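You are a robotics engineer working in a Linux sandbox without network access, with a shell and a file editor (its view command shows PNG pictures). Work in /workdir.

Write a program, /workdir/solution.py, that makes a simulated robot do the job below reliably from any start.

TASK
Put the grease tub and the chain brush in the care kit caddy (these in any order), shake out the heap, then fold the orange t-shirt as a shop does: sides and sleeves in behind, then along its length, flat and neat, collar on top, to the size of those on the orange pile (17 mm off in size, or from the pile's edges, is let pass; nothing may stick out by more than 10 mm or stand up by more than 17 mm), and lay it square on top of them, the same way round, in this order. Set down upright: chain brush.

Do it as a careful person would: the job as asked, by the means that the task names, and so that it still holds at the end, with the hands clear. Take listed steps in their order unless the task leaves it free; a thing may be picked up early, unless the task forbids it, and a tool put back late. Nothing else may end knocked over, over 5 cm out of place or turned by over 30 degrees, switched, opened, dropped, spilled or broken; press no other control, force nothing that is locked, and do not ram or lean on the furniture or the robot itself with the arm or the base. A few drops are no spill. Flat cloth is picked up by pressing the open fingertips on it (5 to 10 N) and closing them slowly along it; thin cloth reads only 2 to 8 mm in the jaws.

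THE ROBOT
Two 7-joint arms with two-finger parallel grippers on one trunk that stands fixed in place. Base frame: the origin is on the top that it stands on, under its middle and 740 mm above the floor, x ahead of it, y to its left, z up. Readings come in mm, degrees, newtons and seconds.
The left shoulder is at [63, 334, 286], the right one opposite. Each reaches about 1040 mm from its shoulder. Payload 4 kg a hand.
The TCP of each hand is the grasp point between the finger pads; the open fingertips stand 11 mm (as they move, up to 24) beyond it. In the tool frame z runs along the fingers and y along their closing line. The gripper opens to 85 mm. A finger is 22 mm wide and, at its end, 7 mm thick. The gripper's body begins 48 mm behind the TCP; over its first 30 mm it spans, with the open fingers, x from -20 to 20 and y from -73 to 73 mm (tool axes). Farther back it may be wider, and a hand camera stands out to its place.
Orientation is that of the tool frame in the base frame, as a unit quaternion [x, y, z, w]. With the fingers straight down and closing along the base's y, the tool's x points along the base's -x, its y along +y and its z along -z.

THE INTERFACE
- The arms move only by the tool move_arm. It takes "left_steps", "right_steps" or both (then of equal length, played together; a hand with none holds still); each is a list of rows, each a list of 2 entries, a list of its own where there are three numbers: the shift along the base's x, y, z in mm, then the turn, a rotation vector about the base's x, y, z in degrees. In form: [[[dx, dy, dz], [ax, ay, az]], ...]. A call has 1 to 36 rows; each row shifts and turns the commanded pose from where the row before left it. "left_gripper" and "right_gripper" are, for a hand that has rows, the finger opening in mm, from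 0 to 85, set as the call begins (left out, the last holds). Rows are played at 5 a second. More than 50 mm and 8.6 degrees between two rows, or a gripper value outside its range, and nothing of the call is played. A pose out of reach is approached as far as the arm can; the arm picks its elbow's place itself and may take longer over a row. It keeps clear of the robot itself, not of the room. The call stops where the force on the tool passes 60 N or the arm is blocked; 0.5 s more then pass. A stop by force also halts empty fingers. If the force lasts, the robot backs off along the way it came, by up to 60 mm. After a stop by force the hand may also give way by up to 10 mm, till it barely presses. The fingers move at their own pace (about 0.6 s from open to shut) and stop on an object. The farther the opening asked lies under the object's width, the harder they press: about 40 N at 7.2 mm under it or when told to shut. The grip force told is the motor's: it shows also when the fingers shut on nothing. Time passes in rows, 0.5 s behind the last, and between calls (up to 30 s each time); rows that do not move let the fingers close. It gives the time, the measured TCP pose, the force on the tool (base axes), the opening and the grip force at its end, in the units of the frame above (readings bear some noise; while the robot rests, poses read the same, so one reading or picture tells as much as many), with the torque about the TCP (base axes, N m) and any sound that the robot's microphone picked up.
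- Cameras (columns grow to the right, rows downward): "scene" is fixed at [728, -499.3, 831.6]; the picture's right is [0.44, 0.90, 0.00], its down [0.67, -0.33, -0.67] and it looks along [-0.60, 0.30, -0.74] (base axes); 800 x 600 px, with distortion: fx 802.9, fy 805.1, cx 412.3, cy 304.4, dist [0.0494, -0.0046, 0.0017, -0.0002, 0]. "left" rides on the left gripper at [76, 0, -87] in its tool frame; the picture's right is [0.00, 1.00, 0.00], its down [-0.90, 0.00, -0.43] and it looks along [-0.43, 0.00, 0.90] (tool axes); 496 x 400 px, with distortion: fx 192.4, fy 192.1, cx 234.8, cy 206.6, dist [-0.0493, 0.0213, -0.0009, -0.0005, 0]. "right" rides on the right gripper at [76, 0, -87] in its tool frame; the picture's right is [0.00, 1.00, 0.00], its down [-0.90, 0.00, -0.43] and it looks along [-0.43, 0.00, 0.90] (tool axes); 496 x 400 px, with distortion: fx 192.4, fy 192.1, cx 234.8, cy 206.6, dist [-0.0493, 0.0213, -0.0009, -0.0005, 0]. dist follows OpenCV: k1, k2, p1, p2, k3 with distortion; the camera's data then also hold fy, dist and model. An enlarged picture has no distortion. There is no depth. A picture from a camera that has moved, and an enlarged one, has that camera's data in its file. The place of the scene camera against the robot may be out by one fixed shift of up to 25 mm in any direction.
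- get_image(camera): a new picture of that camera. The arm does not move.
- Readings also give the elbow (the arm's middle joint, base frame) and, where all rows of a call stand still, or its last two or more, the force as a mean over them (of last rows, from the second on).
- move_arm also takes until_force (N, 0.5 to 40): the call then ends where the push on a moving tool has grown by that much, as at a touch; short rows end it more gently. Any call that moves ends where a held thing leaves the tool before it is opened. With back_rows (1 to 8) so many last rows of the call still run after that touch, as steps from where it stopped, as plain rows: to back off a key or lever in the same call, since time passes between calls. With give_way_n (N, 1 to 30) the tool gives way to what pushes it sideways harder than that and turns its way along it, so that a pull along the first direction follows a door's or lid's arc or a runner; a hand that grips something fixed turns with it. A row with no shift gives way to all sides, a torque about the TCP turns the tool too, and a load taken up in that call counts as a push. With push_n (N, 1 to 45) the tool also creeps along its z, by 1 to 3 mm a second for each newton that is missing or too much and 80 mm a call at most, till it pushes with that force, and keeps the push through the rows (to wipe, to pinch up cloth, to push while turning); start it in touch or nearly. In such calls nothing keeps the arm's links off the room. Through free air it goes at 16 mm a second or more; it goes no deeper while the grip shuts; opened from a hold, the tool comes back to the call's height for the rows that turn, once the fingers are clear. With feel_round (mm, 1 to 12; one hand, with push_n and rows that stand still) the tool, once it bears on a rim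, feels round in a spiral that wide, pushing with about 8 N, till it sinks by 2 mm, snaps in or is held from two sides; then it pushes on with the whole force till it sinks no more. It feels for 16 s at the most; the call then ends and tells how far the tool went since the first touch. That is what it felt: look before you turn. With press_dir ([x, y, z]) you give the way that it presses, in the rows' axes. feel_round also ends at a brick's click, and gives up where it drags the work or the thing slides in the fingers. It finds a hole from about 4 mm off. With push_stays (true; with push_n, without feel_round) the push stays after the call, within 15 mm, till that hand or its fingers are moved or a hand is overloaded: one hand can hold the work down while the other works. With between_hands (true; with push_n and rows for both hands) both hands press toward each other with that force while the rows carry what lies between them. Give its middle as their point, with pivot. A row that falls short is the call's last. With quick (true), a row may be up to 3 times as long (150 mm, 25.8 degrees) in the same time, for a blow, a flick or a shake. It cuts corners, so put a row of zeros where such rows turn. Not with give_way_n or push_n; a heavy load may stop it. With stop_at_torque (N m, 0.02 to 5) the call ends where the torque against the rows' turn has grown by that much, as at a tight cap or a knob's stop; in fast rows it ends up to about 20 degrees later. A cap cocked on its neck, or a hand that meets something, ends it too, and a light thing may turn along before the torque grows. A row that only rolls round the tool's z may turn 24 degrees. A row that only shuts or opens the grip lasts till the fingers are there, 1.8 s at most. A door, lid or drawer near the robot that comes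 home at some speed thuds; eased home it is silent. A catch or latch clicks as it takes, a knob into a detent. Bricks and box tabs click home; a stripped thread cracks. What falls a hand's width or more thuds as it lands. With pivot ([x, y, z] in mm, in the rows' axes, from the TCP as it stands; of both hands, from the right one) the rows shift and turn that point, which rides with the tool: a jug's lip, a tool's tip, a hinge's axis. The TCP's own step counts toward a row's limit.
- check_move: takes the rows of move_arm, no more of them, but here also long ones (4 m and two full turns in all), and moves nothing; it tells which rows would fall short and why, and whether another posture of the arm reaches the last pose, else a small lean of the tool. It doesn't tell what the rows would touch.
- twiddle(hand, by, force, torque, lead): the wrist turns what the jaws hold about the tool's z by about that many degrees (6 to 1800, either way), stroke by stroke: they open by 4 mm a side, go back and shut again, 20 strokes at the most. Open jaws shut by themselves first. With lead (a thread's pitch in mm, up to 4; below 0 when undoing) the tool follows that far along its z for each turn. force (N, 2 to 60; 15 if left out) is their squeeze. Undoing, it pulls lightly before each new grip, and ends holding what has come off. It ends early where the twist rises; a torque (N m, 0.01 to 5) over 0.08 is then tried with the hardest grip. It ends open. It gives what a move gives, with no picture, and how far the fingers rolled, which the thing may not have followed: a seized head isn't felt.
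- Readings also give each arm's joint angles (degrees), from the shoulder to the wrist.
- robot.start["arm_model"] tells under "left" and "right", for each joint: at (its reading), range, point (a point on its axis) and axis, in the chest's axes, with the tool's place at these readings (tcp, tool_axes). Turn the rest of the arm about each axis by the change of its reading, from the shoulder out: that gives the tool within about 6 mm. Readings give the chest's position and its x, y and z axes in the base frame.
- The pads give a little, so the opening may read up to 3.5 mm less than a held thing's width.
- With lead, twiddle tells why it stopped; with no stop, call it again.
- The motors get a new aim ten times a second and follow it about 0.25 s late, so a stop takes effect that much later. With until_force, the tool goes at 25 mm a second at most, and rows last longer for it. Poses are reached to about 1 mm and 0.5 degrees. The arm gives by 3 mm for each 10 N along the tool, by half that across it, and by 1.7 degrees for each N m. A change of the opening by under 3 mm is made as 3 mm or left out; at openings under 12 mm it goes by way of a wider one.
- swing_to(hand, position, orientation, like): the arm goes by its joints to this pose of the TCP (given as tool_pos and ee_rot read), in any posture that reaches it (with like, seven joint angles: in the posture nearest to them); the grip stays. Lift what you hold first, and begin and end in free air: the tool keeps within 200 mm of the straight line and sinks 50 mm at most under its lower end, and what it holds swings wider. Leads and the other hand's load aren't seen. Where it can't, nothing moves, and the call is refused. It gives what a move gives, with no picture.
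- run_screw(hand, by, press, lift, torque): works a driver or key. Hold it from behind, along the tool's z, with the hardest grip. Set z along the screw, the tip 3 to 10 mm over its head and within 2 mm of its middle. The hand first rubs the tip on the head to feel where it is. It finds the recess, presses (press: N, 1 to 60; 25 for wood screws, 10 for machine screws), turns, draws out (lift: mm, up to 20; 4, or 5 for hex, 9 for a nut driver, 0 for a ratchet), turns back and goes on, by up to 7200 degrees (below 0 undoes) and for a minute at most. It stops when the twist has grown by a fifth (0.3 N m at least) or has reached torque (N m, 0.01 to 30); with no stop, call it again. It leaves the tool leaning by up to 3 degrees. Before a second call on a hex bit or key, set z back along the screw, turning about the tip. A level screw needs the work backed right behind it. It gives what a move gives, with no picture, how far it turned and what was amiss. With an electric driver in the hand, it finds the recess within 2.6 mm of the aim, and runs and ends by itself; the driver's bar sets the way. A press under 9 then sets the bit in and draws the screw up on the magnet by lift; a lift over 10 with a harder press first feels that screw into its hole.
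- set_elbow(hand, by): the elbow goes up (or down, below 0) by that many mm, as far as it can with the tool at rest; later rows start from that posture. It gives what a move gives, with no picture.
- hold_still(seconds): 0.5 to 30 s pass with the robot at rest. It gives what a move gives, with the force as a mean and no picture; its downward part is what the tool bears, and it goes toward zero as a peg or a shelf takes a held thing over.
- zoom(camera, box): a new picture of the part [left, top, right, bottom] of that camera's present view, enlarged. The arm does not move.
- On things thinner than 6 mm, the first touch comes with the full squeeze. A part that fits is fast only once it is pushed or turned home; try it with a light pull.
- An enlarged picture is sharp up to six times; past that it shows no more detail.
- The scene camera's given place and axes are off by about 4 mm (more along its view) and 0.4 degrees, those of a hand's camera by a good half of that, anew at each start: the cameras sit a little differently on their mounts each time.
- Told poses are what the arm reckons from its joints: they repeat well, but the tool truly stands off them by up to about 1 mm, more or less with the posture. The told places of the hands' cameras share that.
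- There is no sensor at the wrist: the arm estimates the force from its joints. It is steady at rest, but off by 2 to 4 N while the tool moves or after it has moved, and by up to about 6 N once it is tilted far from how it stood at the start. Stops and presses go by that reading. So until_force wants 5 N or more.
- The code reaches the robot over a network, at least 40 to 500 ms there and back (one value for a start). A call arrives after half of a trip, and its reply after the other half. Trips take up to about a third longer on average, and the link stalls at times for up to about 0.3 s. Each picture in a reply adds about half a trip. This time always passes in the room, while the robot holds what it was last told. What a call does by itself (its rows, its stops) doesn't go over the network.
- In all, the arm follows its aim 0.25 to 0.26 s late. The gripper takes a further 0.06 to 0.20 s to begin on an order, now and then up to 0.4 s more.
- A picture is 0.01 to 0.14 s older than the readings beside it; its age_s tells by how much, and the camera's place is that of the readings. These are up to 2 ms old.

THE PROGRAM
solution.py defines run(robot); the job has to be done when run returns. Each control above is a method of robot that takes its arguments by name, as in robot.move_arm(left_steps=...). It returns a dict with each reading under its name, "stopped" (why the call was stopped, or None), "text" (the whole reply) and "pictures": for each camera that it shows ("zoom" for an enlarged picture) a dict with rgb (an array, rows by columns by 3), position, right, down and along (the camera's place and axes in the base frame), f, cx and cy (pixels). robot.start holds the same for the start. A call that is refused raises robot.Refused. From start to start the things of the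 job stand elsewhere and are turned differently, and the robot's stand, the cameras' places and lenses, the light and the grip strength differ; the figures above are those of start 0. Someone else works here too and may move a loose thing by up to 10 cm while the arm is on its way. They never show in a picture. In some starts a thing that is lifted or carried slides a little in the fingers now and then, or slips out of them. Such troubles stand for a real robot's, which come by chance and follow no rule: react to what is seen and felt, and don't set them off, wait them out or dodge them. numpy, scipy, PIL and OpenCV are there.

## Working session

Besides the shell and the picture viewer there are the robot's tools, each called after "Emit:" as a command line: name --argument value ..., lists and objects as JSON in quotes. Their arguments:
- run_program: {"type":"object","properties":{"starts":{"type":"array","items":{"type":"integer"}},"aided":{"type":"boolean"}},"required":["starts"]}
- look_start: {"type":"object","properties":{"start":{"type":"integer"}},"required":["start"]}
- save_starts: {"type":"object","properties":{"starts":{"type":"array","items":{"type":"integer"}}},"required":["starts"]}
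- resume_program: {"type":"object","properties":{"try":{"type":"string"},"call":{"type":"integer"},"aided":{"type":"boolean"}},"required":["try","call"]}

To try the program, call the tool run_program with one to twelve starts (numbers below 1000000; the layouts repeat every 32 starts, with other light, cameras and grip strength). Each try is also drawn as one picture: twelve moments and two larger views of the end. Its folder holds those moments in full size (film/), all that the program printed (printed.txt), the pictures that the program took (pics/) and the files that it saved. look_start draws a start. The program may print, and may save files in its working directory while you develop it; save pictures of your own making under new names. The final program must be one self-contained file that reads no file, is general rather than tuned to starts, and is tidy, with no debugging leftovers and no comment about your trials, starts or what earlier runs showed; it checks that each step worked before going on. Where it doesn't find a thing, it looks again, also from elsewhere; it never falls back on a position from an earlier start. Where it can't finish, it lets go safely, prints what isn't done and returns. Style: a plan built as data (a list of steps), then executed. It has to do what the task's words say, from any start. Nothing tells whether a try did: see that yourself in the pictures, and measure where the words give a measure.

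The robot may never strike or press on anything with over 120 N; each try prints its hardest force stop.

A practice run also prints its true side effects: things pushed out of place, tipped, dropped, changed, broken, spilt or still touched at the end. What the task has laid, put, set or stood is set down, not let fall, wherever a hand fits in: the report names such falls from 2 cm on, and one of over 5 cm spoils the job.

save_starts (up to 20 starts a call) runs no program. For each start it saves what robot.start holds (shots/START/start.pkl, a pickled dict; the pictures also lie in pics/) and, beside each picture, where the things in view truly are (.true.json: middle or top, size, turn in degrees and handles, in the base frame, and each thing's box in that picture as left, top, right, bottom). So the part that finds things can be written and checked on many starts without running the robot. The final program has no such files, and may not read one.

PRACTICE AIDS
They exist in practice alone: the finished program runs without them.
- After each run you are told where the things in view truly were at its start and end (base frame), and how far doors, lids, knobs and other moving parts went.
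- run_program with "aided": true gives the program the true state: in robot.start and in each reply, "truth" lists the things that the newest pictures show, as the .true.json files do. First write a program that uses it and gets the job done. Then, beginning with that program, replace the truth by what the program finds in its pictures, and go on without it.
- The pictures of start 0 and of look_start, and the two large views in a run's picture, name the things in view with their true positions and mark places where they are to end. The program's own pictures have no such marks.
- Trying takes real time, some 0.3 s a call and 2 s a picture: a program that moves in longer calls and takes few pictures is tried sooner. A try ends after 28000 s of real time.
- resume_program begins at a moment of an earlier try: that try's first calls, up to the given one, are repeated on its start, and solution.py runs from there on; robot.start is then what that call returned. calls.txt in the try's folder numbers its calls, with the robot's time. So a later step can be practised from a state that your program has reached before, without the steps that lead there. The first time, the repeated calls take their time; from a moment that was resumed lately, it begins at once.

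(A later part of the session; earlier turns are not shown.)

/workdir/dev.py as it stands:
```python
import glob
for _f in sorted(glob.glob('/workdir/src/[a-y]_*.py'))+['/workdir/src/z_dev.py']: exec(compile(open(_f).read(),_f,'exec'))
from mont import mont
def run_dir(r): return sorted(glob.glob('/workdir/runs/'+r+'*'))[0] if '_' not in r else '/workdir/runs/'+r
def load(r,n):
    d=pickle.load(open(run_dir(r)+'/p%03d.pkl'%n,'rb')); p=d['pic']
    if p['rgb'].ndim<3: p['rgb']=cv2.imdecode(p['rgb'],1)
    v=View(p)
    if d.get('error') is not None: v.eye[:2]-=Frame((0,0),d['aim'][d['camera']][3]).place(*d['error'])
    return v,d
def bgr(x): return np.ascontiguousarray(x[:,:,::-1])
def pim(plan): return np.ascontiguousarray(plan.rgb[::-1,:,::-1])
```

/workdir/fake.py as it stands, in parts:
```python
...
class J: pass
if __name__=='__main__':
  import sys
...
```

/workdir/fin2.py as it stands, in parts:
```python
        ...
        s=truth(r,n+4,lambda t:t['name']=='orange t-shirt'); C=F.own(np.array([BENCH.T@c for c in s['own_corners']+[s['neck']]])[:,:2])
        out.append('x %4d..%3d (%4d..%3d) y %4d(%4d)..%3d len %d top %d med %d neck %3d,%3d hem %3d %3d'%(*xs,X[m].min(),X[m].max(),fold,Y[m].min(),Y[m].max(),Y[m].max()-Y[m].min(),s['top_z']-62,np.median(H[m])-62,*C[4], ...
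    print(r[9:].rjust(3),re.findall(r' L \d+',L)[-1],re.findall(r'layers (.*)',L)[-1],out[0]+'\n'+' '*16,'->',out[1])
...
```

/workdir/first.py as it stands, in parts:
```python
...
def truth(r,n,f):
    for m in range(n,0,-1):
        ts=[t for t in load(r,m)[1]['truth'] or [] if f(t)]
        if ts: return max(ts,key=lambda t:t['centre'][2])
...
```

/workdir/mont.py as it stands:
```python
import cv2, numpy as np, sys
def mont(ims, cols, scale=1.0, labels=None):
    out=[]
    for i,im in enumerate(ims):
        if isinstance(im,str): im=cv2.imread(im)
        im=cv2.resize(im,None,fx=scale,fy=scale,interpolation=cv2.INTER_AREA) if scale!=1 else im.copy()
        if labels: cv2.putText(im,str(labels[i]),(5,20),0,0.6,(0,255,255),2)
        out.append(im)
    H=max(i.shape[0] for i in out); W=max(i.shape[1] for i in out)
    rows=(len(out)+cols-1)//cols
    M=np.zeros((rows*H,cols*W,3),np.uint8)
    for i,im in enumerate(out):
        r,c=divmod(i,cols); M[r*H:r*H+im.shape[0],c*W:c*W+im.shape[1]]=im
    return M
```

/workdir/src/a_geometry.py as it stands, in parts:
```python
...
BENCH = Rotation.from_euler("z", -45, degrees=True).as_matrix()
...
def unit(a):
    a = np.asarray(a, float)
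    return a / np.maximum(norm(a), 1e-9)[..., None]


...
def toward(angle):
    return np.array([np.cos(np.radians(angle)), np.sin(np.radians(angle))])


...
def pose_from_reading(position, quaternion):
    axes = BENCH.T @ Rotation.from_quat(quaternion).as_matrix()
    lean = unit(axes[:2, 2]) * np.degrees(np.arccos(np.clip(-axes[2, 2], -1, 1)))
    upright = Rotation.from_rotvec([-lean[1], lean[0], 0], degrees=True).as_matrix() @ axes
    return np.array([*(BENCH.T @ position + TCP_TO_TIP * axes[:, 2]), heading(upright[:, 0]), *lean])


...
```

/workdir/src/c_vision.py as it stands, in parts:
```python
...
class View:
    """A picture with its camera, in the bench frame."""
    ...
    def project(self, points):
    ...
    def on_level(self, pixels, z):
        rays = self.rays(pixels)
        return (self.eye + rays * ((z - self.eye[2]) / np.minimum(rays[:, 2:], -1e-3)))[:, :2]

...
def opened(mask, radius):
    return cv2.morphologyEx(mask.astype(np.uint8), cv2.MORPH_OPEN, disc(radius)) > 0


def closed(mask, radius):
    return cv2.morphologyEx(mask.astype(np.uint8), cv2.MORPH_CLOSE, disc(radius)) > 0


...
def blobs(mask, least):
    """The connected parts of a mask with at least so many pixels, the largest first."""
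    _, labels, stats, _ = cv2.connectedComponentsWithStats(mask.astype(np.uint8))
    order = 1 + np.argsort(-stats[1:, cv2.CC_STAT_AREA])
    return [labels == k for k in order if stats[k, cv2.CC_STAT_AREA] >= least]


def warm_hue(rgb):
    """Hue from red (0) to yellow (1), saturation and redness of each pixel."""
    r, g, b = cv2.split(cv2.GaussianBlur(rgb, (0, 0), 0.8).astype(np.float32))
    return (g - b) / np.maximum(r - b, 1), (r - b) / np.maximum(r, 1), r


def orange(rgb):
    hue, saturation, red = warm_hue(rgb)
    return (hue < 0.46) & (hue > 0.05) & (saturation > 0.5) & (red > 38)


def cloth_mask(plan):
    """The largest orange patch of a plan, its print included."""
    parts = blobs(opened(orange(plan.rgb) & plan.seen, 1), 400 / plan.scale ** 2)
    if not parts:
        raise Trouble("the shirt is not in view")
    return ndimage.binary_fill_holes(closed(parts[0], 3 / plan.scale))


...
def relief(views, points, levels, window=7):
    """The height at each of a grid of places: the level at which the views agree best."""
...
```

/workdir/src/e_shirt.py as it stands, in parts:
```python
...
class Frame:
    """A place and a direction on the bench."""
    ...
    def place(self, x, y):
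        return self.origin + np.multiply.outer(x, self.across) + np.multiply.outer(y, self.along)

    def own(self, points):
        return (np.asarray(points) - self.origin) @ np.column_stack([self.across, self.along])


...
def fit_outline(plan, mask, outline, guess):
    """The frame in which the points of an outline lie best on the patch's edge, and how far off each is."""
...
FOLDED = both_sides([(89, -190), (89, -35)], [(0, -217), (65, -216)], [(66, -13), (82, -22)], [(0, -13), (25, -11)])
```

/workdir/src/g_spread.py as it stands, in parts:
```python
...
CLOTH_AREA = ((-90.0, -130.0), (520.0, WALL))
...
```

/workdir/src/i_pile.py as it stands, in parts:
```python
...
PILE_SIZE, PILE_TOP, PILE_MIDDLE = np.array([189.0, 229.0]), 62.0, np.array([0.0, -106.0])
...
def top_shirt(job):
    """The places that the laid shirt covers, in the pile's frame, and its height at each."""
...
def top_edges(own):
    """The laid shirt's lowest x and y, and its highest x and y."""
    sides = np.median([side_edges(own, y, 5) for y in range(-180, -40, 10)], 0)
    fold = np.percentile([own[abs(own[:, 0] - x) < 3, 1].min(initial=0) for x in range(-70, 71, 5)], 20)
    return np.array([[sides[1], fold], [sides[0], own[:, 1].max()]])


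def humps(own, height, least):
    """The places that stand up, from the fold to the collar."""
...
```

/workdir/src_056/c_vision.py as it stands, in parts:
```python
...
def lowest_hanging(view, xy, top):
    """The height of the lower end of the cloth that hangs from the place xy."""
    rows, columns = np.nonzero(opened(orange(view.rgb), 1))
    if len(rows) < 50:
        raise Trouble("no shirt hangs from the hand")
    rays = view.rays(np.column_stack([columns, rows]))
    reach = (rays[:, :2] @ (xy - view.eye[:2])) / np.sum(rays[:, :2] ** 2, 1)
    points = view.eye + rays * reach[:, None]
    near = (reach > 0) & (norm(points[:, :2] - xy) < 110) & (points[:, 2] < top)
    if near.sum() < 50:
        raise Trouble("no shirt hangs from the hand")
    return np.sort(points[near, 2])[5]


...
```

View /workdir/v/a.png

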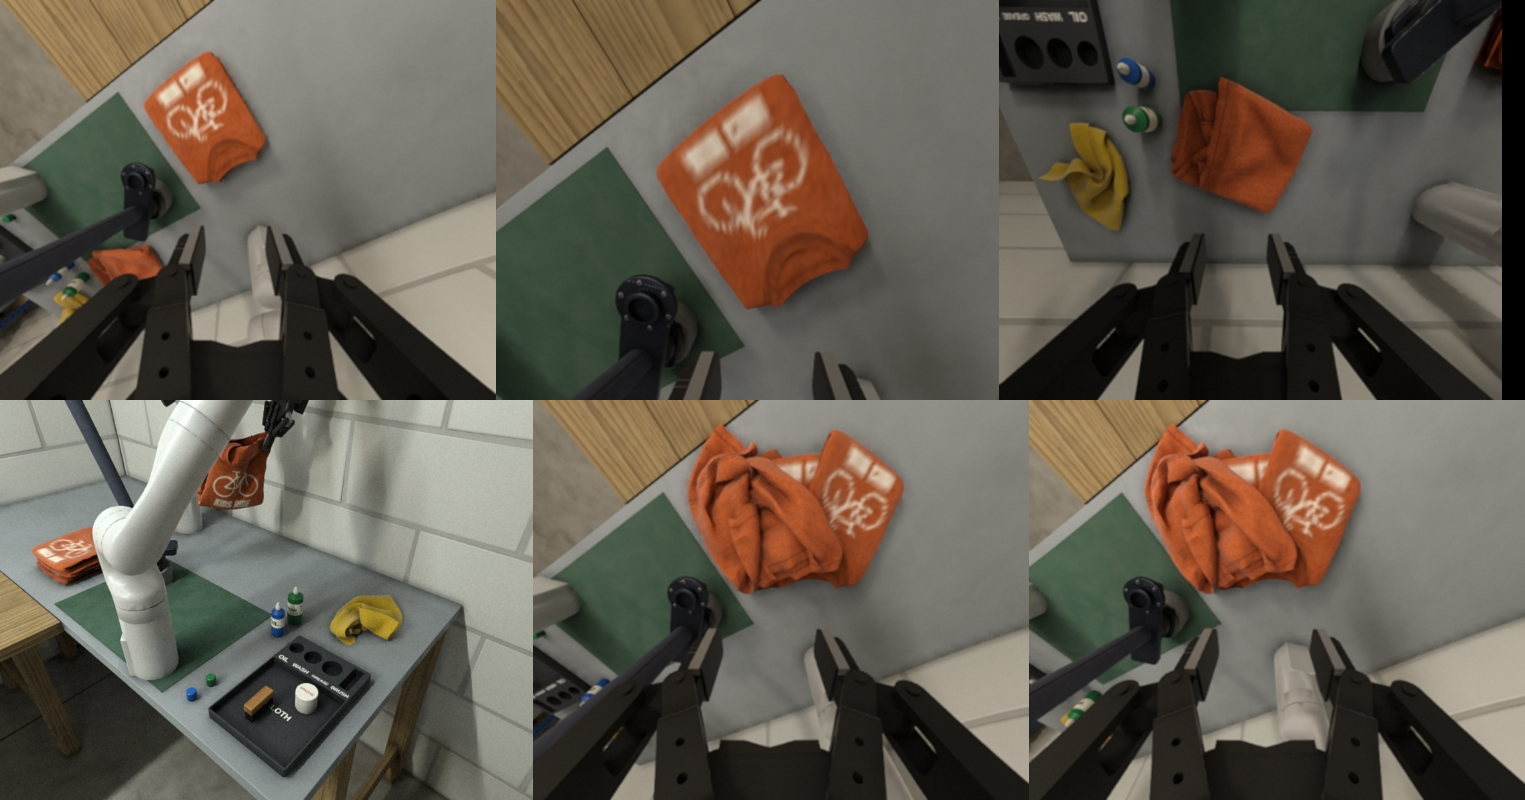

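```bash
cd /workdir; cat > uv.py <<'EOF'
"uv.py RUN [all]: the laid shirt against the true pile, from an unaided run's pictures; truth.txt holds the reported end places"
from dev import *
import sys,re,json
def views(d):
    out=[]
    for f in sorted(glob.glob(d+'/pics/*_zoom.png')):
        j=json.load(open(f[:-4]+'.json')); j['rgb']=cv2.imread(f)[...,::-1]; v=View(j); v.name=f[-12:-9]
        out.append(v)
    return out
def pile_sets(d):
    vs=views(d); i=[k for k,v in enumerate(vs) if v.eye[0]<-60][-1]
    vs=[v for v in vs if v.eye[0]<-60]
    first=1 if len(vs)%3==1 else len(vs)%3 or 3
    return vs[:first],[vs[k:k+3] for k in range(first,len(vs),3)]
def measure(vs,F):
    X,Y=np.meshgrid(np.arange(125,-125,-1.),np.arange(140,-140,-1.)); G=F.place(X,Y); H=relief(vs,G,np.arange(58,124,1.5)); Z=np.maximum(ndimage.gaussian_filter(H,3),70)
    px=vs[0].project(np.dstack([G,Z])).astype(np.float32); im=cv2.remap(cv2.GaussianBlur(vs[0].rgb,(0,0),0.4),px[...,0],px[...,1],cv2.INTER_LINEAR)
    col=ndimage.binary_fill_holes(closed(orange(im),9))
    m=blobs(opened(ndimage.binary_fill_holes(col&((H>73)|(Y>50)&(abs(X)<45)&(H>64))),4),100)[0]
    xs=[np.nanmedian(f(np.where(m,X,np.nan)[60:220],1)) for f in (np.nanmin,np.nanmax)]; fold=np.nanmedian(np.nanmin(np.where(m,Y,np.nan)[:,65:185],0))
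    inner=ndimage.distance_transform_edt(m)>9; Hs=ndimage.gaussian_filter(H,3)
    txt='x %4d..%3d (%4d..%3d) y %4d(%4d)..%3d len %d top %d med %d'%(*xs,X[m].min(),X[m].max(),fold,Y[m].min(),Y[m].max(),Y[m].max()-Y[m].min(),Hs[inner].max()-62,np.median(H[m])-62)
    im=bgr(im); im=np.clip(im*200./np.median(im[...,2][m]),0,255).astype(np.uint8)
    for c in cv2.findContours(m.astype(np.uint8),cv2.RETR_LIST,cv2.CHAIN_APPROX_NONE)[0]: im[c[::4,0,1],c[::4,0,0]]=(255,255,0)
    cv2.rectangle(im,(30,25),(219,254),(255,255,255),1)
    return im,txt
if __name__=='__main__':
    run_=sys.argv[1]; T=json.load(open('truth_%s.json'%run_)); ims=[]
    for s,(x,y,yaw,nx,ny) in T.items():
        if len(sys.argv)>2 and s not in sys.argv[2:]: continue
        F=Frame((BENCH.T@[x,y,0])[:2],135+yaw); sets=pile_sets('runs/%s_start%s'%(run_,s))[1]
        for k,vs in enumerate(sets if len(sys.argv)>2 else sets[-1:]):
            try: im,txt=measure(vs,F)
            except Exception as e: print(s,'no shirt'); continue
            print(s,vs[0].name,txt,'neck',F.own((BENCH.T@[nx,ny,0])[:2]).round(),'sets',len(sets)); cv2.putText(im,s+' '+vs[0].name,(3,16),0,0.5,(0,255,255),2); ims.append(im)
    n=6; ims+=[ims[0]*0]*(-len(ims)%n)
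    cv2.imwrite('v/a.png',np.vstack([np.hstack(ims[i:i+n]) for i in range(0,len(ims),n)]))
EOF
cat > truth_064.json <<'EOF'
{"100":[-233,120,-43,-156,196],"102":[-163,219,-34,-129,310],"103":[-223,144,-59,-128,183],"104":[-188,122,-70,-83,151],"105":[-220,227,-61,-131,275],"106":[-124,146,-51,-37,209],"107":[-173,210,-59,-80,251],"108":[-180,174,-59,-91,224],"109":[-221,167,-60,-133,218],"110":[-201,112,-45,-115,174],"111":[-235,191,-46,-161,261]}
EOF
python3 uv.py 064 102 2>&1 | grep -v Warn; cp v/a.png v/b.png; python3 uv.py 064 2>&1 | grep -v -i "warn\|return"
```

```text
102 290 x  -72.. 99 ( -74..111) y -102(-106)..113 len 219 top 52 med 35 neck [23. 94.] sets 18
102 315 x  -75..100 ( -76..106) y -102(-107)..121 len 228 top 49 med 32 neck [23. 94.] sets 18
102 329 x  -71..102 ( -73..109) y -101(-106)..127 len 233 top 46 med 29 neck [23. 94.] sets 18
102 348 x  -75.. 98 ( -78..104) y -109(-112)..112 len 224 top 47 med 30 neck [23. 94.] sets 18
102 373 x  -75..102 ( -76..105) y -107(-113)..112 len 225 top 45 med 30 neck [23. 94.] sets 18
102 398 x  -74..105 ( -76..107) y -107(-112)..112 len 224 top 44 med 29 neck [23. 94.] sets 18
102 422 x  -71..108 ( -75..111) y -107(-112)..112 len 224 top 43 med 29 neck [23. 94.] sets 18
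102 432 x  -72..108 ( -76..111) y -107(-112)..114 len 226 top 43 med 29 neck [23. 94.] sets 18
102 450 x  -73..107 ( -77..109) y -107(-117)..109 len 226 top 45 med 27 neck [23. 94.] sets 18
102 475 x  -74..110 ( -75..112) y -107(-116)..110 len 226 top 43 med 26 neck [23. 94.] sets 18
102 499 x  -71..112 ( -75..125) y -107(-115)..108 len 223 top 43 med 26 neck [23. 94.] sets 18
102 520 x  -71..114 ( -75..125) y -107(-118)..108 len 226 top 42 med 26 neck [23. 94.] sets 18
102 529 x  -72..113 ( -76..125) y -108(-119)..109 len 228 top 45 med 27 neck [23. 94.] sets 18
102 546 x  -73..111 ( -77..114) y -108(-122)..103 len 225 top 44 med 26 neck [23. 94.] sets 18
102 565 x  -75..106 ( -84..113) y -114(-131)..101 len 232 top 44 med 27 neck [23. 94.] sets 18
102 590 x  -74..111 ( -80..120) y -114(-130)..101 len 231 top 43 med 26 neck [23. 94.] sets 18
102 613 x  -72..113 ( -77..125) y -113(-128)..101 len 229 top 43 med 26 neck [23. 94.] sets 18
102 632 x  -73..114 ( -76..125) y -105(-128)..101 len 229 top 44 med 27 neck [23. 94.] sets 18
100 337 x  -83.. 95 ( -90..103) y -106(-107)..113 len 220 top 31 med 24 neck [ -4. 108.] sets 4
102 632 x  -73..114 ( -76..125) y -105(-128)..101 len 229 top 44 med 27 neck [23. 94.] sets 18
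103 325 x  -90.. 90 ( -99.. 94) y -112(-119)..113 len 232 top 25 med 18 neck [-15. 102.] sets 4
104 299 x  -83.. 93 ( -87.. 98) y -114(-115)..114 len 229 top 24 med 17 neck [ -9. 109.] sets 3
105 388 x  -83.. 99 ( -84..106) y -109(-115)..108 len 223 top 30 med 23 neck [ -1. 101.] sets 5
106 295 x  -95.. 98 (-102..100) y -102(-111)..117 len 228 top 24 med 18 neck [ -6. 107.] sets 3
107 354 x  -83.. 89 ( -89.. 93) y -111(-113)..112 len 225 top 31 med 24 neck [-13. 101.] sets 6
108 347 x  -89.. 95 ( -91.. 99) y -121(-125)..106 len 231 top 29 med 21 neck [ -3. 102.] sets 4
109 310 x  -84.. 96 ( -90.. 99) y -122(-124)..109 len 233 top 30 med 21 neck [  0. 102.] sets 4
110 293 x  -81.. 95 ( -91.. 99) y -106(-107)..121 len 228 top 25 med 20 neck [-17. 105.] sets 3
111 345 x  -82.. 93 ( -85.. 97) y -107(-108)..118 len 226 top 31 med 23 neck [ -1. 102.] sets 3
```

View /workdir/v/b.png

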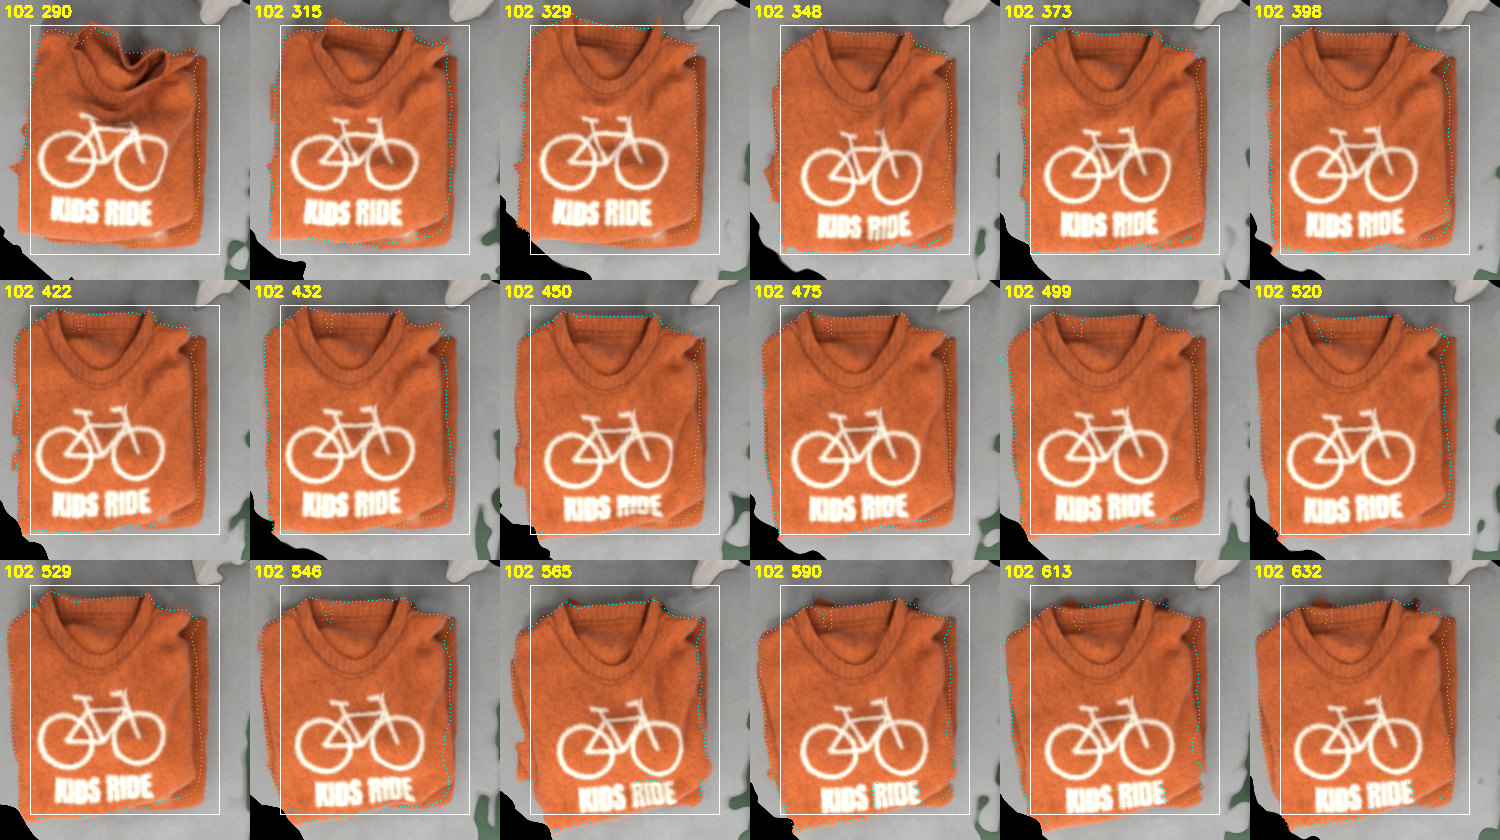

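View /workdir/v/a.png

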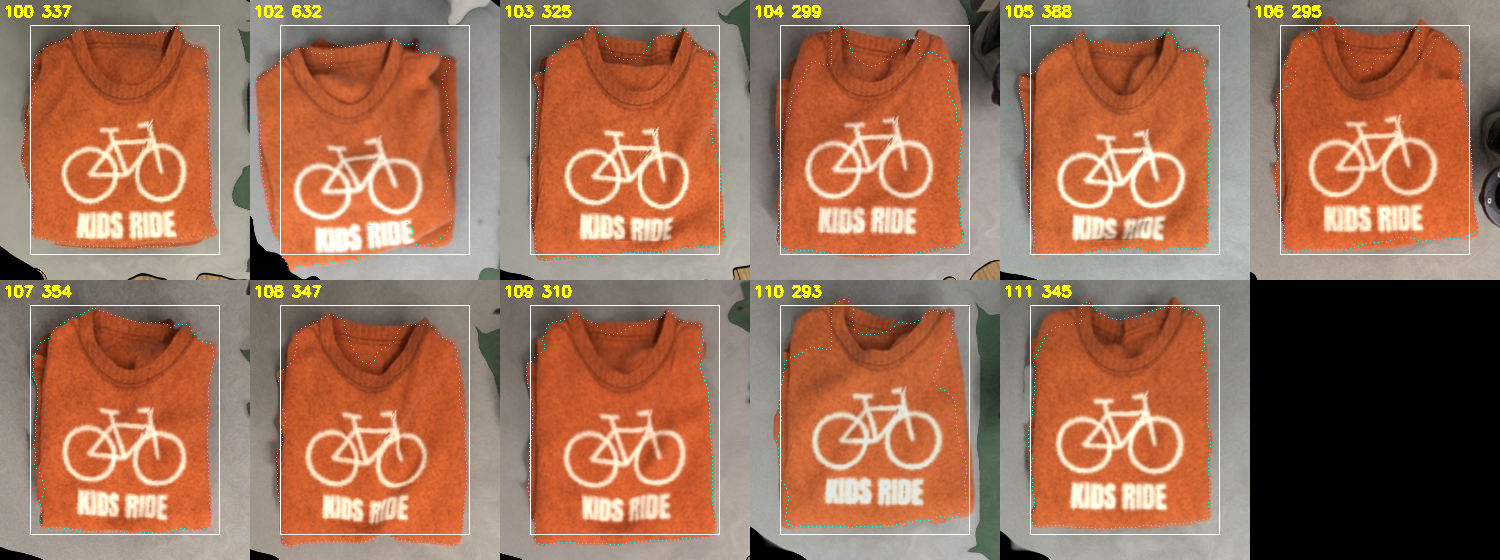

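```bash
cd /workdir; cat > uw.py <<'EOF'
"uw.py RUN [starts]: what the program itself measured at the pile"
from uv import *
def yaw_of(v):
    x=np.cross(v.axes[0],-0.43*v.axes[1]+0.9*v.axes[2]); # tool y x tool z
    z=unit(-0.43*v.axes[1]+0.9*v.axes[2]); y=v.axes[0]; A=np.column_stack([np.cross(y,z),y,z])
    return pose_from_reading(np.zeros(3),Rotation.from_matrix(BENCH@A).as_quat())[3]
def cam_error(d):
    vs=views(d)[:2]; j=sorted(glob.glob(d+'/pics/*_left.png'))[1]; p=json.load(open(j[:-4]+'.json')); p['rgb']=cv2.imread(j)[...,::-1]
    plan=View(p).plan(*CLOTH_AREA,20,2); centre=np.clip(plan.grid[cloth_mask(plan)].mean(0),[120,150],[290,250])
    seen=[warm_hue(v.plan(centre-140,centre+140,10).rgb)[1] for v in vs]
    _,score,_,peak=cv2.minMaxLoc(cv2.matchTemplate(seen[0],seen[1][20:-20,20:-20],cv2.TM_CCOEFF_NORMED))
    return Frame((20,20),-100).own(peak)/2,score
class J: pass
class A:
    def travel(s,*a,**k): pass
    def untwist(s,*a): pass
def setup(run_,s):
    d='runs/%s_start%s'%(run_,s); e,score=cam_error(d); first,sets=pile_sets(d)
    for v in first+sum(sets,[]): v.eye[:2]-=Frame((0,0),yaw_of(v)).place(*e*(score>0.9))
    v=first[-1]; c=v.on_level([np.array(v.rgb.shape[1::-1])/2],52)[0]
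    for _ in range(2):
        plan=v.plan(c-190,c+190,52); mask=cloth_mask(plan); c=plan.grid[mask].mean(0)
    pile,mis=min([fit_outline(plan,mask,FOLDED,Frame(c+113*toward(a),a)) for a in (60,90,120)],key=lambda f:np.abs(f[1]).mean())
    return e,score,pile,sets
import dev
def own_view(pile,vs):
    job=J(); job.relief=None; job.pile=pile; job.arms=A(); it=iter(vs); top_shirt.__globals__['close_view']=lambda *a:next(it); top_shirt.__globals__['log']=lambda *a:None
    return top_shirt(job)
if __name__=='__main__':
    run_=sys.argv[1]; T=json.load(open('truth_%s.json'%run_))
    for s,(x,y,yaw,nx,ny) in T.items():
        if len(sys.argv)>2 and s not in sys.argv[2:]: continue
        F=Frame((BENCH.T@[x,y,0])[:2],135+yaw); e,score,pile,sets=setup(run_,s)
        print(s,'cam',e.round(1),round(score,2),'pile middle err',F.own(pile.place(*PILE_MIDDLE)).round(1),round(pile.angle-F.angle,1),'at',F.origin.round())
        for vs in (sets if len(sys.argv)>2 else sets[:1]+sets[-1:]):
            own,h=own_view(pile,vs); print('   ',vs[0].name,(top_edges(own)-PILE_MIDDLE).round().tolist(),'h',h.max().round(),np.median(h).round(),[ (p-PILE_MIDDLE).round().astype(int).tolist() for p in humps(own,h,32)],'eye',vs[0].eye.round(),vs[1].eye.round(),vs[2].eye.round())
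EOF
python3 uw.py 064 102 2>&1 | grep -v -i "warn\|return"; python3 uw.py 064 2>&1 | grep -v -i "warn\|return" | cut -c1-100
```

```text
102 cam [-2.8  4.5] 1.0 pile middle err [-0.5  3. ] 0.1 at [-270.   40.]
    290 [[-78.0, -105.0], [97.0, 116.0]] h 53.0 35.0 [[1, -45], [35, -33], [70, -24], [-17, -13], [49, 6], [13, 7], [-34, 85]] eye [-285.    6.  404.] [-349.   35.  398.] [-219.  -23.  408.]
    315 [[-80.0, -105.0], [96.0, 120.0]] h 50.0 32.0 [[41, -68], [74, -62], [58, -36], [22, -36], [74, -6], [43, -3], [47, 33]] eye [-280.    4.  404.] [-342.   32.  398.] [-220.  -23.  408.]
    329 [[-77.0, -105.0], [98.0, 125.0]] h 46.0 29.0 [[38, -68], [74, -59], [-17, -46], [19, -37], [55, -36], [74, -11], [46, -1]] eye [-293.    4.  399.] [-354.   39.  399.] [-221.  -22.  408.]
    348 [[-80.0, -113.0], [95.0, 111.0]] h 48.0 31.0 [[74, -75], [52, -48], [16, -42], [74, -21], [40, -14], [4, -8], [65, 14]] eye [-288.    9.  403.] [-348.   43.  404.] [-221.  -23.  408.]
    373 [[-80.0, -112.0], [97.0, 111.0]] h 45.0 30.0 [[74, -76], [-13, -52], [23, -49], [59, -46], [39, -16], [74, -13], [34, 20]] eye [-287.    8.  404.] [-348.   44.  405.] [-221.  -23.  410.]
    398 [[-79.0, -113.0], [100.0, 111.0]] h 45.0 29.0 [[42, -77], [63, -47], [27, -44], [-9, -43], [48, -14], [74, -5], [74, 30]] eye [-287.    8.  405.] [-349.   44.  404.] [-221.  -23.  409.]
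    422 [[-76.0, -113.0], [104.0, 111.0]] h 44.0 28.0 [[40, -74], [65, -48], [-5, -48], [30, -39], [55, -13], [74, 10], [46, 22]] eye [-288.    9.  404.] [-354.   41.  399.] [-219.  -23.  409.]
    432 [[-78.0, -113.0], [103.0, 113.0]] h 45.0 28.0 [[43, -76], [67, -46], [31, -42], [-5, -42], [53, -12], [52, 24], [74, 49]] eye [-288.    8.  404.] [-347.   43.  404.] [-219.  -23.  408.]
    450 [[-78.0, -115.0], [102.0, 108.0]] h 45.0 27.0 [[27, -79], [54, -55], [-16, -45], [20, -43], [51, -19], [74, -2], [42, 16]] eye [-287.    9.  403.] [-354.   40.  399.] [-220.  -23.  408.]
    475 [[-79.0, -116.0], [105.0, 108.0]] h 43.0 26.0 [[37, -78], [61, -51], [25, -44], [-11, -44], [70, -16], [46, 11], [74, 18]] eye [-287.    8.  404.] [-348.   43.  403.] [-219.  -22.  409.]
    499 [[-76.0, -116.0], [107.0, 107.0]] h 43.0 26.0 [[35, -76], [62, -52], [-7, -49], [28, -40], [71, -17], [51, 13]] eye [-288.    8.  404.] [-354.   41.  399.] [-220.  -21.  409.]
    520 [[-76.0, -117.0], [109.0, 107.0]] h 43.0 27.0 [[74, -84], [41, -78], [66, -52], [-5, -45], [31, -43], [61, -16], [59, 20]] eye [-287.    9.  404.] [-348.   44.  404.] [-221.  -23.  410.]
    529 [[-77.0, -118.0], [108.0, 108.0]] h 45.0 28.0 [[74, -84], [39, -76], [66, -52], [-4, -44], [32, -40], [62, -16], [53, 19]] eye [-276.    6.  406.] [-341.   41.  404.] [-221.  -22.  409.]
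    546 [[-78.0, -119.0], [106.0, 102.0]] h 45.0 27.0 [[74, -86], [28, -83], [55, -59], [-15, -51], [21, -47], [57, -23], [74, 2]] eye [-287.    9.  403.] [-354.   40.  400.] [-221.  -23.  408.]
    565 [[-80.0, -126.0], [102.0, 100.0]] h 45.0 27.0 [[74, -72], [46, -63], [10, -56], [70, -36], [-16, -31], [34, -29], [74, -2]] eye [-287.    9.  404.] [-354.   40.  398.] [-221.  -23.  408.]
    590 [[-79.0, -125.0], [106.0, 100.0]] h 44.0 26.0 [[74, -90], [36, -88], [57, -58], [21, -55], [74, -28], [38, -23], [74, 7]] eye [-287.    9.  404.] [-349.   44.  404.] [-222.  -22.  409.]
    613 [[-77.0, -124.0], [108.0, 100.0]] h 43.0 26.0 [[29, -88], [56, -64], [22, -52], [-12, -40], [68, -30], [48, 0], [74, 9]] eye [-287.    8.  405.] [-354.   41.  400.] [-220.  -23.  409.]
    632 [[-77.0, -124.0], [110.0, 99.0]] h 45.0 27.0 [[32, -87], [59, -63], [25, -51], [-10, -42], [74, -33], [54, -3], [74, 19]] eye [-287.    8.  404.] [-348.   43.  404.] [-221.  -22.  409.]
100 cam [ 1.  -0.2] 1.0 pile middle err [ 1.8 -0.5] 0.9 at [-250.  -80.]
    288 [[-83.0, -105.0], [95.0, 112.0]] h 47.0 28.0 [[72, -72], [-35, -70], [27, -68], [52, -42], [
    337 [[-85.0, -105.0], [96.0, 113.0]] h 32.0 25.0 [] eye [-269. -113.  409.] [-331.  -78.  409.] 
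102 cam [-2.8  4.5] 1.0 pile middle err [-0.5  3. ] 0.1 at [-270.   40.]
    290 [[-78.0, -105.0], [97.0, 116.0]] h 53.0 35.0 [[1, -45], [35, -33], [70, -24], [-17, -13], [4
    632 [[-77.0, -124.0], [110.0, 99.0]] h 45.0 27.0 [[32, -87], [59, -63], [25, -51], [-10, -42], [
103 cam [ 1.2 -1.7] 1.0 pile middle err [ 0.6 -1.8] 1.0 at [-260.  -56.]
    273 [[-87.0, -109.0], [95.0, 106.0]] h 45.0 23.0 [[-45, -18], [-50, 74]] eye [-280.  -91.  410.]
    325 [[-90.0, -115.0], [92.0, 114.0]] h 26.0 18.0 [] eye [-280.  -92.  408.] [-341.  -56.  409.] 
104 cam [2.1 0.1] 1.0 pile middle err [ 2.9 -2.6] 0.7 at [-219.  -47.]
    267 [[-81.0, -113.0], [94.0, 117.0]] h 36.0 22.0 [[-44, -28], [-62, 72]] eye [-244.  -81.  408.]
    299 [[-84.0, -111.0], [93.0, 118.0]] h 24.0 17.0 [] eye [-244.  -80.  409.] [-305.  -44.  408.] 
105 cam [-1.5  2.8] 1.0 pile middle err [0.1 1. ] 0.1 at [-316.    5.]
    317 [[-78.0, -103.0], [97.0, 109.0]] h 47.0 29.0 [[-56, -79], [8, -73], [-26, -59], [32, -46], [
    388 [[-85.0, -111.0], [97.0, 109.0]] h 30.0 23.0 [] eye [-330.  -27.  409.] [-391.    9.  409.] 
106 cam [-1.7 -0.7] 1.0 pile middle err [ 1.3 -0.3] 0.2 at [-191.   16.]
    265 [[-96.0, -109.0], [92.0, 121.0]] h 35.0 22.0 [[47, -44], [-41, -26]] eye [-208.  -20.  409.]
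    295 [[-98.0, -110.0], [95.0, 119.0]] h 24.0 18.0 [] eye [-209.  -20.  409.] [-260.    2.  403.] 
107 cam [-0.8  1.2] 1.0 pile middle err [0.5 0.2] 0.2 at [-271.   26.]
    269 [[-81.0, -101.0], [89.0, 113.0]] h 45.0 32.0 [[11, -69], [-61, -66], [-25, -61], [36, -43], 
    354 [[-84.0, -112.0], [88.0, 113.0]] h 31.0 25.0 [] eye [-288.   -6.  409.] [-357.   28.  406.] 
108 cam [0.2 4. ] 1.0 pile middle err [ 1.7 -1.5] 0.9 at [-250.   -4.]
    290 [[-88.0, -99.0], [98.0, 124.0]] h 42.0 23.0 [[-69, -79], [-41, -56], [-3, -28], [-39, -20], 
    347 [[-92.0, -117.0], [93.0, 112.0]] h 30.0 22.0 [] eye [-269.  -35.  409.] [-329.   -1.  409.] 
109 cam [-2.7  2. ] 1.0 pile middle err [-0.1 -4.3] 0.7 at [-274.  -38.]
    253 [[-84.0, -106.0], [96.0, 109.0]] h 41.0 24.0 [[-74, -82], [-38, -78], [-12, -53], [0, -19], 
    310 [[-88.0, -117.0], [93.0, 115.0]] h 30.0 21.0 [] eye [-290.  -76.  409.] [-351.  -41.  409.] 
110 cam [-1.7 -1.2] 1.0 pile middle err [1.  0.5] -1.3 at [-221.  -63.]
    259 [[-83.0, -112.0], [92.0, 110.0]] h 51.0 23.0 [[37, -49], [-25, -16], [-52, 60]] eye [-237. -
    293 [[-84.0, -109.0], [93.0, 118.0]] h 26.0 19.0 [] eye [-237.  -99.  409.] [-298.  -64.  408.] 
111 cam [-1.4  0.8] 1.0 pile middle err [1.7 0.4] 1.1 at [-301.  -31.]
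    305 [[-84.0, -105.0], [92.0, 118.0]] h 45.0 27.0 [[-48, -64], [-15, -49], [17, -32], [-47, -23],
    345 [[-86.0, -108.0], [90.0, 118.0]] h 32.0 23.0 [] eye [-319.  -65.  409.] [-379.  -30.  409.] 
```

```bash
cd /workdir; ls runs/064_start102/pics | grep png | tr '\n' ' ' | cut -c1-1100; python3 - <<'EOF'
import cv2,numpy as np,glob
d='runs/064_start102/pics/'
z=sorted(glob.glob(d+'*_zoom.png')); sc=sorted(glob.glob(d+'*_scene.png'))[1]
z=[f for f in z if f<sc][-6:]; print(z,sc)
ims=[cv2.imread(f) for f in z if 1]
s=cv2.imread(sc)[0:260,200:520]
ims=[ims[0],ims[1],ims[2],ims[3],ims[5],s]
ims=[cv2.resize(i,(int(i.shape[1]*400/i.shape[0]),400)) for i in ims]
W=max(sum(i.shape[1] for i in r) for r in (ims[:3],ims[3:]))
rows=[np.hstack(r) for r in (ims[:3],ims[3:])]
rows=[np.pad(r,((0,0),(0,W-r.shape[1]),(0,0))) for r in rows]
cv2.imwrite('v/a.png',np.vstack(rows))
EOF
```

```text
000_left.png 000_right.png 000_scene.png 002_left.png 004_left.png 005_zoom.png 008_left.png 009_zoom.png 014_right.png 015_zoom.png 020_right.png 027_right.png 028_zoom.png 033_right.png 044_right.png 045_zoom.png 047_right.png 048_zoom.png 050_right.png 051_zoom.png 058_right.png 068_right.png 070_zoom.png 072_right.png 073_zoom.png 076_right.png 077_zoom.png 081_right.png 083_right.png 084_zoom.png 104_left.png 105_zoom.png 117_left.png 118_zoom.png 136_left.png 137_zoom.png 147_left.png 148_zoom.png 155_left.png 156_right.png 161_left.png 162_zoom.png 169_left.png 170_right.png 173_left.png 174_right.png 180_left.png 181_zoom.png 191_left.png 192_right.png 204_left.png 206_left.png 207_zoom.png 211_left.png 212_zoom.png 235_scene.png 289_left.png 290_zoom.png 293_left.png 294_zoom.png 296_left.png 297_zoom.png 314_left.png 315_zoom.png 317_left.png 318_zoom.png 320_left.png 321_zoom.png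 328_left.png 329_zoom.png 332_left.png 333_zoom.png 335_left.png 336_zoom.png 347_left.png 348_zoom.png 351_left.png 352_zoom.png 354_left.png 355_zoom.png 372_left.png 373_zoom.png 376_left.png 3
['runs/064_start102/pics/137_zoom.png', 'runs/064_start102/pics/148_zoom.png', 'runs/064_start102/pics/162_zoom.png', 'runs/064_start102/pics/181_zoom.png', 'runs/064_start102/pics/207_zoom.png', 'runs/064_start102/pics/212_zoom.png'] runs/064_start102/pics/235_scene.png
```

View /workdir/v/a.png

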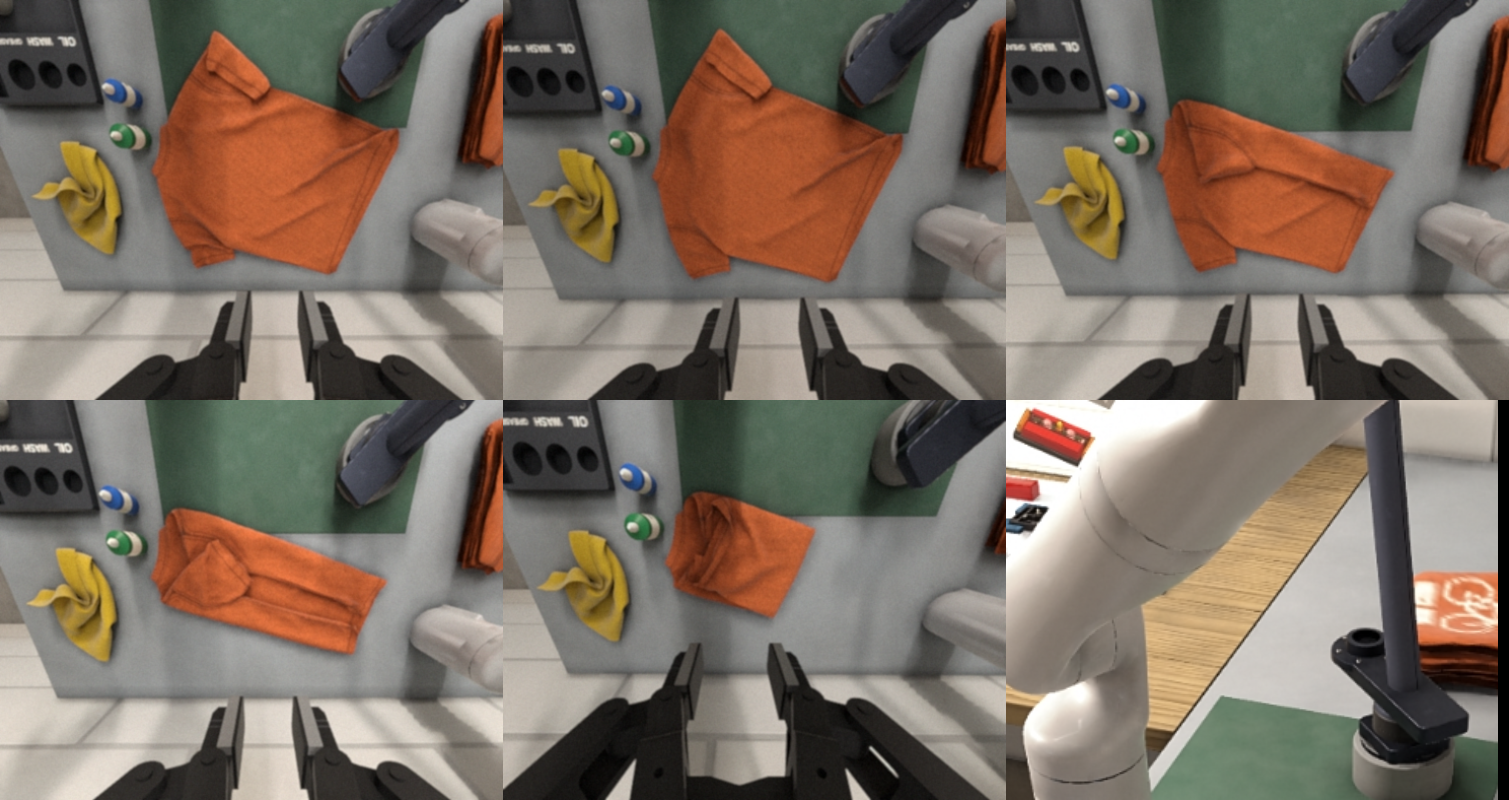

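```bash
cd /workdir; python3 - <<'EOF'
import cv2,numpy as np,glob
d='runs/064_start102/pics/'
a=cv2.imread(d+'235_scene.png'); b=cv2.imread(d+'212_zoom.png'); print(b.shape,a.shape)
h,w=b.shape[:2]; b=b[int(.18*h):int(.6*h),int(.28*w):int(.68*w)]; b=cv2.resize(b,(int(b.shape[1]*600/b.shape[0]),600),interpolation=cv2.INTER_CUBIC)
cv2.imwrite('v/a.png',np.hstack([a,b]))
EOF
sed -n 160,250p runs/064_start102/calls.txt | tr '\n' ';'; cat runs/064_start102/pics/235_scene.json
```

```text
(394, 496, 3) (600, 800, 3)
160 311.5 s move_arm;161 314.2 s move_arm;162 315.2 s move_arm;163 316.7 s move_arm;164 318.0 s move_arm;165 323.6 s move_arm;166 325.7 s move_arm;167 330.0 s swing_to;168 331.1 s move_arm;169 331.3 s get_image;170 332.9 s move_arm;171 333.0 s get_image;172 333.3 s zoom;173 334.5 s move_arm;174 338.9 s swing_to;175 343.0 s move_arm;176 343.1 s get_image;177 343.6 s zoom;178 345.2 s move_arm;179 350.0 s move_arm;180 353.4 s swing_to;181 355.0 s move_arm;182 358.0 s set_elbow;183 359.3 s move_arm;184 360.4 s set_elbow;185 361.7 s move_arm;186 363.0 s set_elbow;187 364.3 s move_arm;188 365.9 s move_arm;189 367.6 s move_arm;190 369.3 s move_arm;191 370.6 s move_arm;192 372.0 s move_arm;193 373.4 s move_arm;194 374.9 s move_arm;195 376.3 s move_arm;196 379.1 s move_arm;197 383.0 s move_arm;198 383.2 s get_image;199 387.0 s move_arm;200 388.4 s set_elbow;201 390.3 s move_arm;202 391.3 s set_elbow;203 392.6 s set_elbow;204 393.7 s move_arm;205 394.7 s set_elbow;206 395.8 s move_arm;207 396.8 s set_elbow;208 397.8 s move_arm;209 398.8 s set_elbow;210 399.9 s move_arm;211 400.8 s set_elbow;212 401.9 s move_arm;213 402.9 s set_elbow;214 403.9 s move_arm;215 405.0 s move_arm;216 407.5 s set_elbow;217 409.4 s move_arm;218 410.4 s set_elbow;219 411.6 s move_arm;220 414.6 s set_elbow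;221 415.6 s move_arm;222 416.6 s set_elbow;223 417.4 s move_arm;224 418.4 s set_elbow;225 419.3 s move_arm;226 420.3 s set_elbow;227 421.2 s move_arm;228 422.2 s set_elbow;229 423.1 s move_arm;230 424.1 s set_elbow;231 424.9 s move_arm;232 426.8 s set_elbow;233 429.5 s move_arm;234 432.3 s move_arm;235 434.2 s set_elbow;236 435.1 s move_arm;237 436.3 s set_elbow;238 437.3 s move_arm;239 438.8 s set_elbow;240 440.3 s move_arm;241 441.7 s set_elbow;242 443.1 s move_arm;243 444.7 s set_elbow;244 446.5 s move_arm;245 449.9 s move_arm;246 451.2 s set_elbow;247 452.8 s move_arm;248 454.8 s move_arm;249 454.9 s get_image;250 455.2 s zoom;{"position": [869.3, -537.6, 714.9], "right": [0.4727, 0.8812, 0.0], "down": [0.5598, -0.3003, -0.7723], "along": [-0.6806, 0.3651, -0.6352], "f": 801.1, "cx": 412.3, "cy": 304.4, "fy": 803.3, "dist": [0.0494, -0.0046, 0.0017, -0.0002, 0], "model": "radial", "age_s": 0.093}
```

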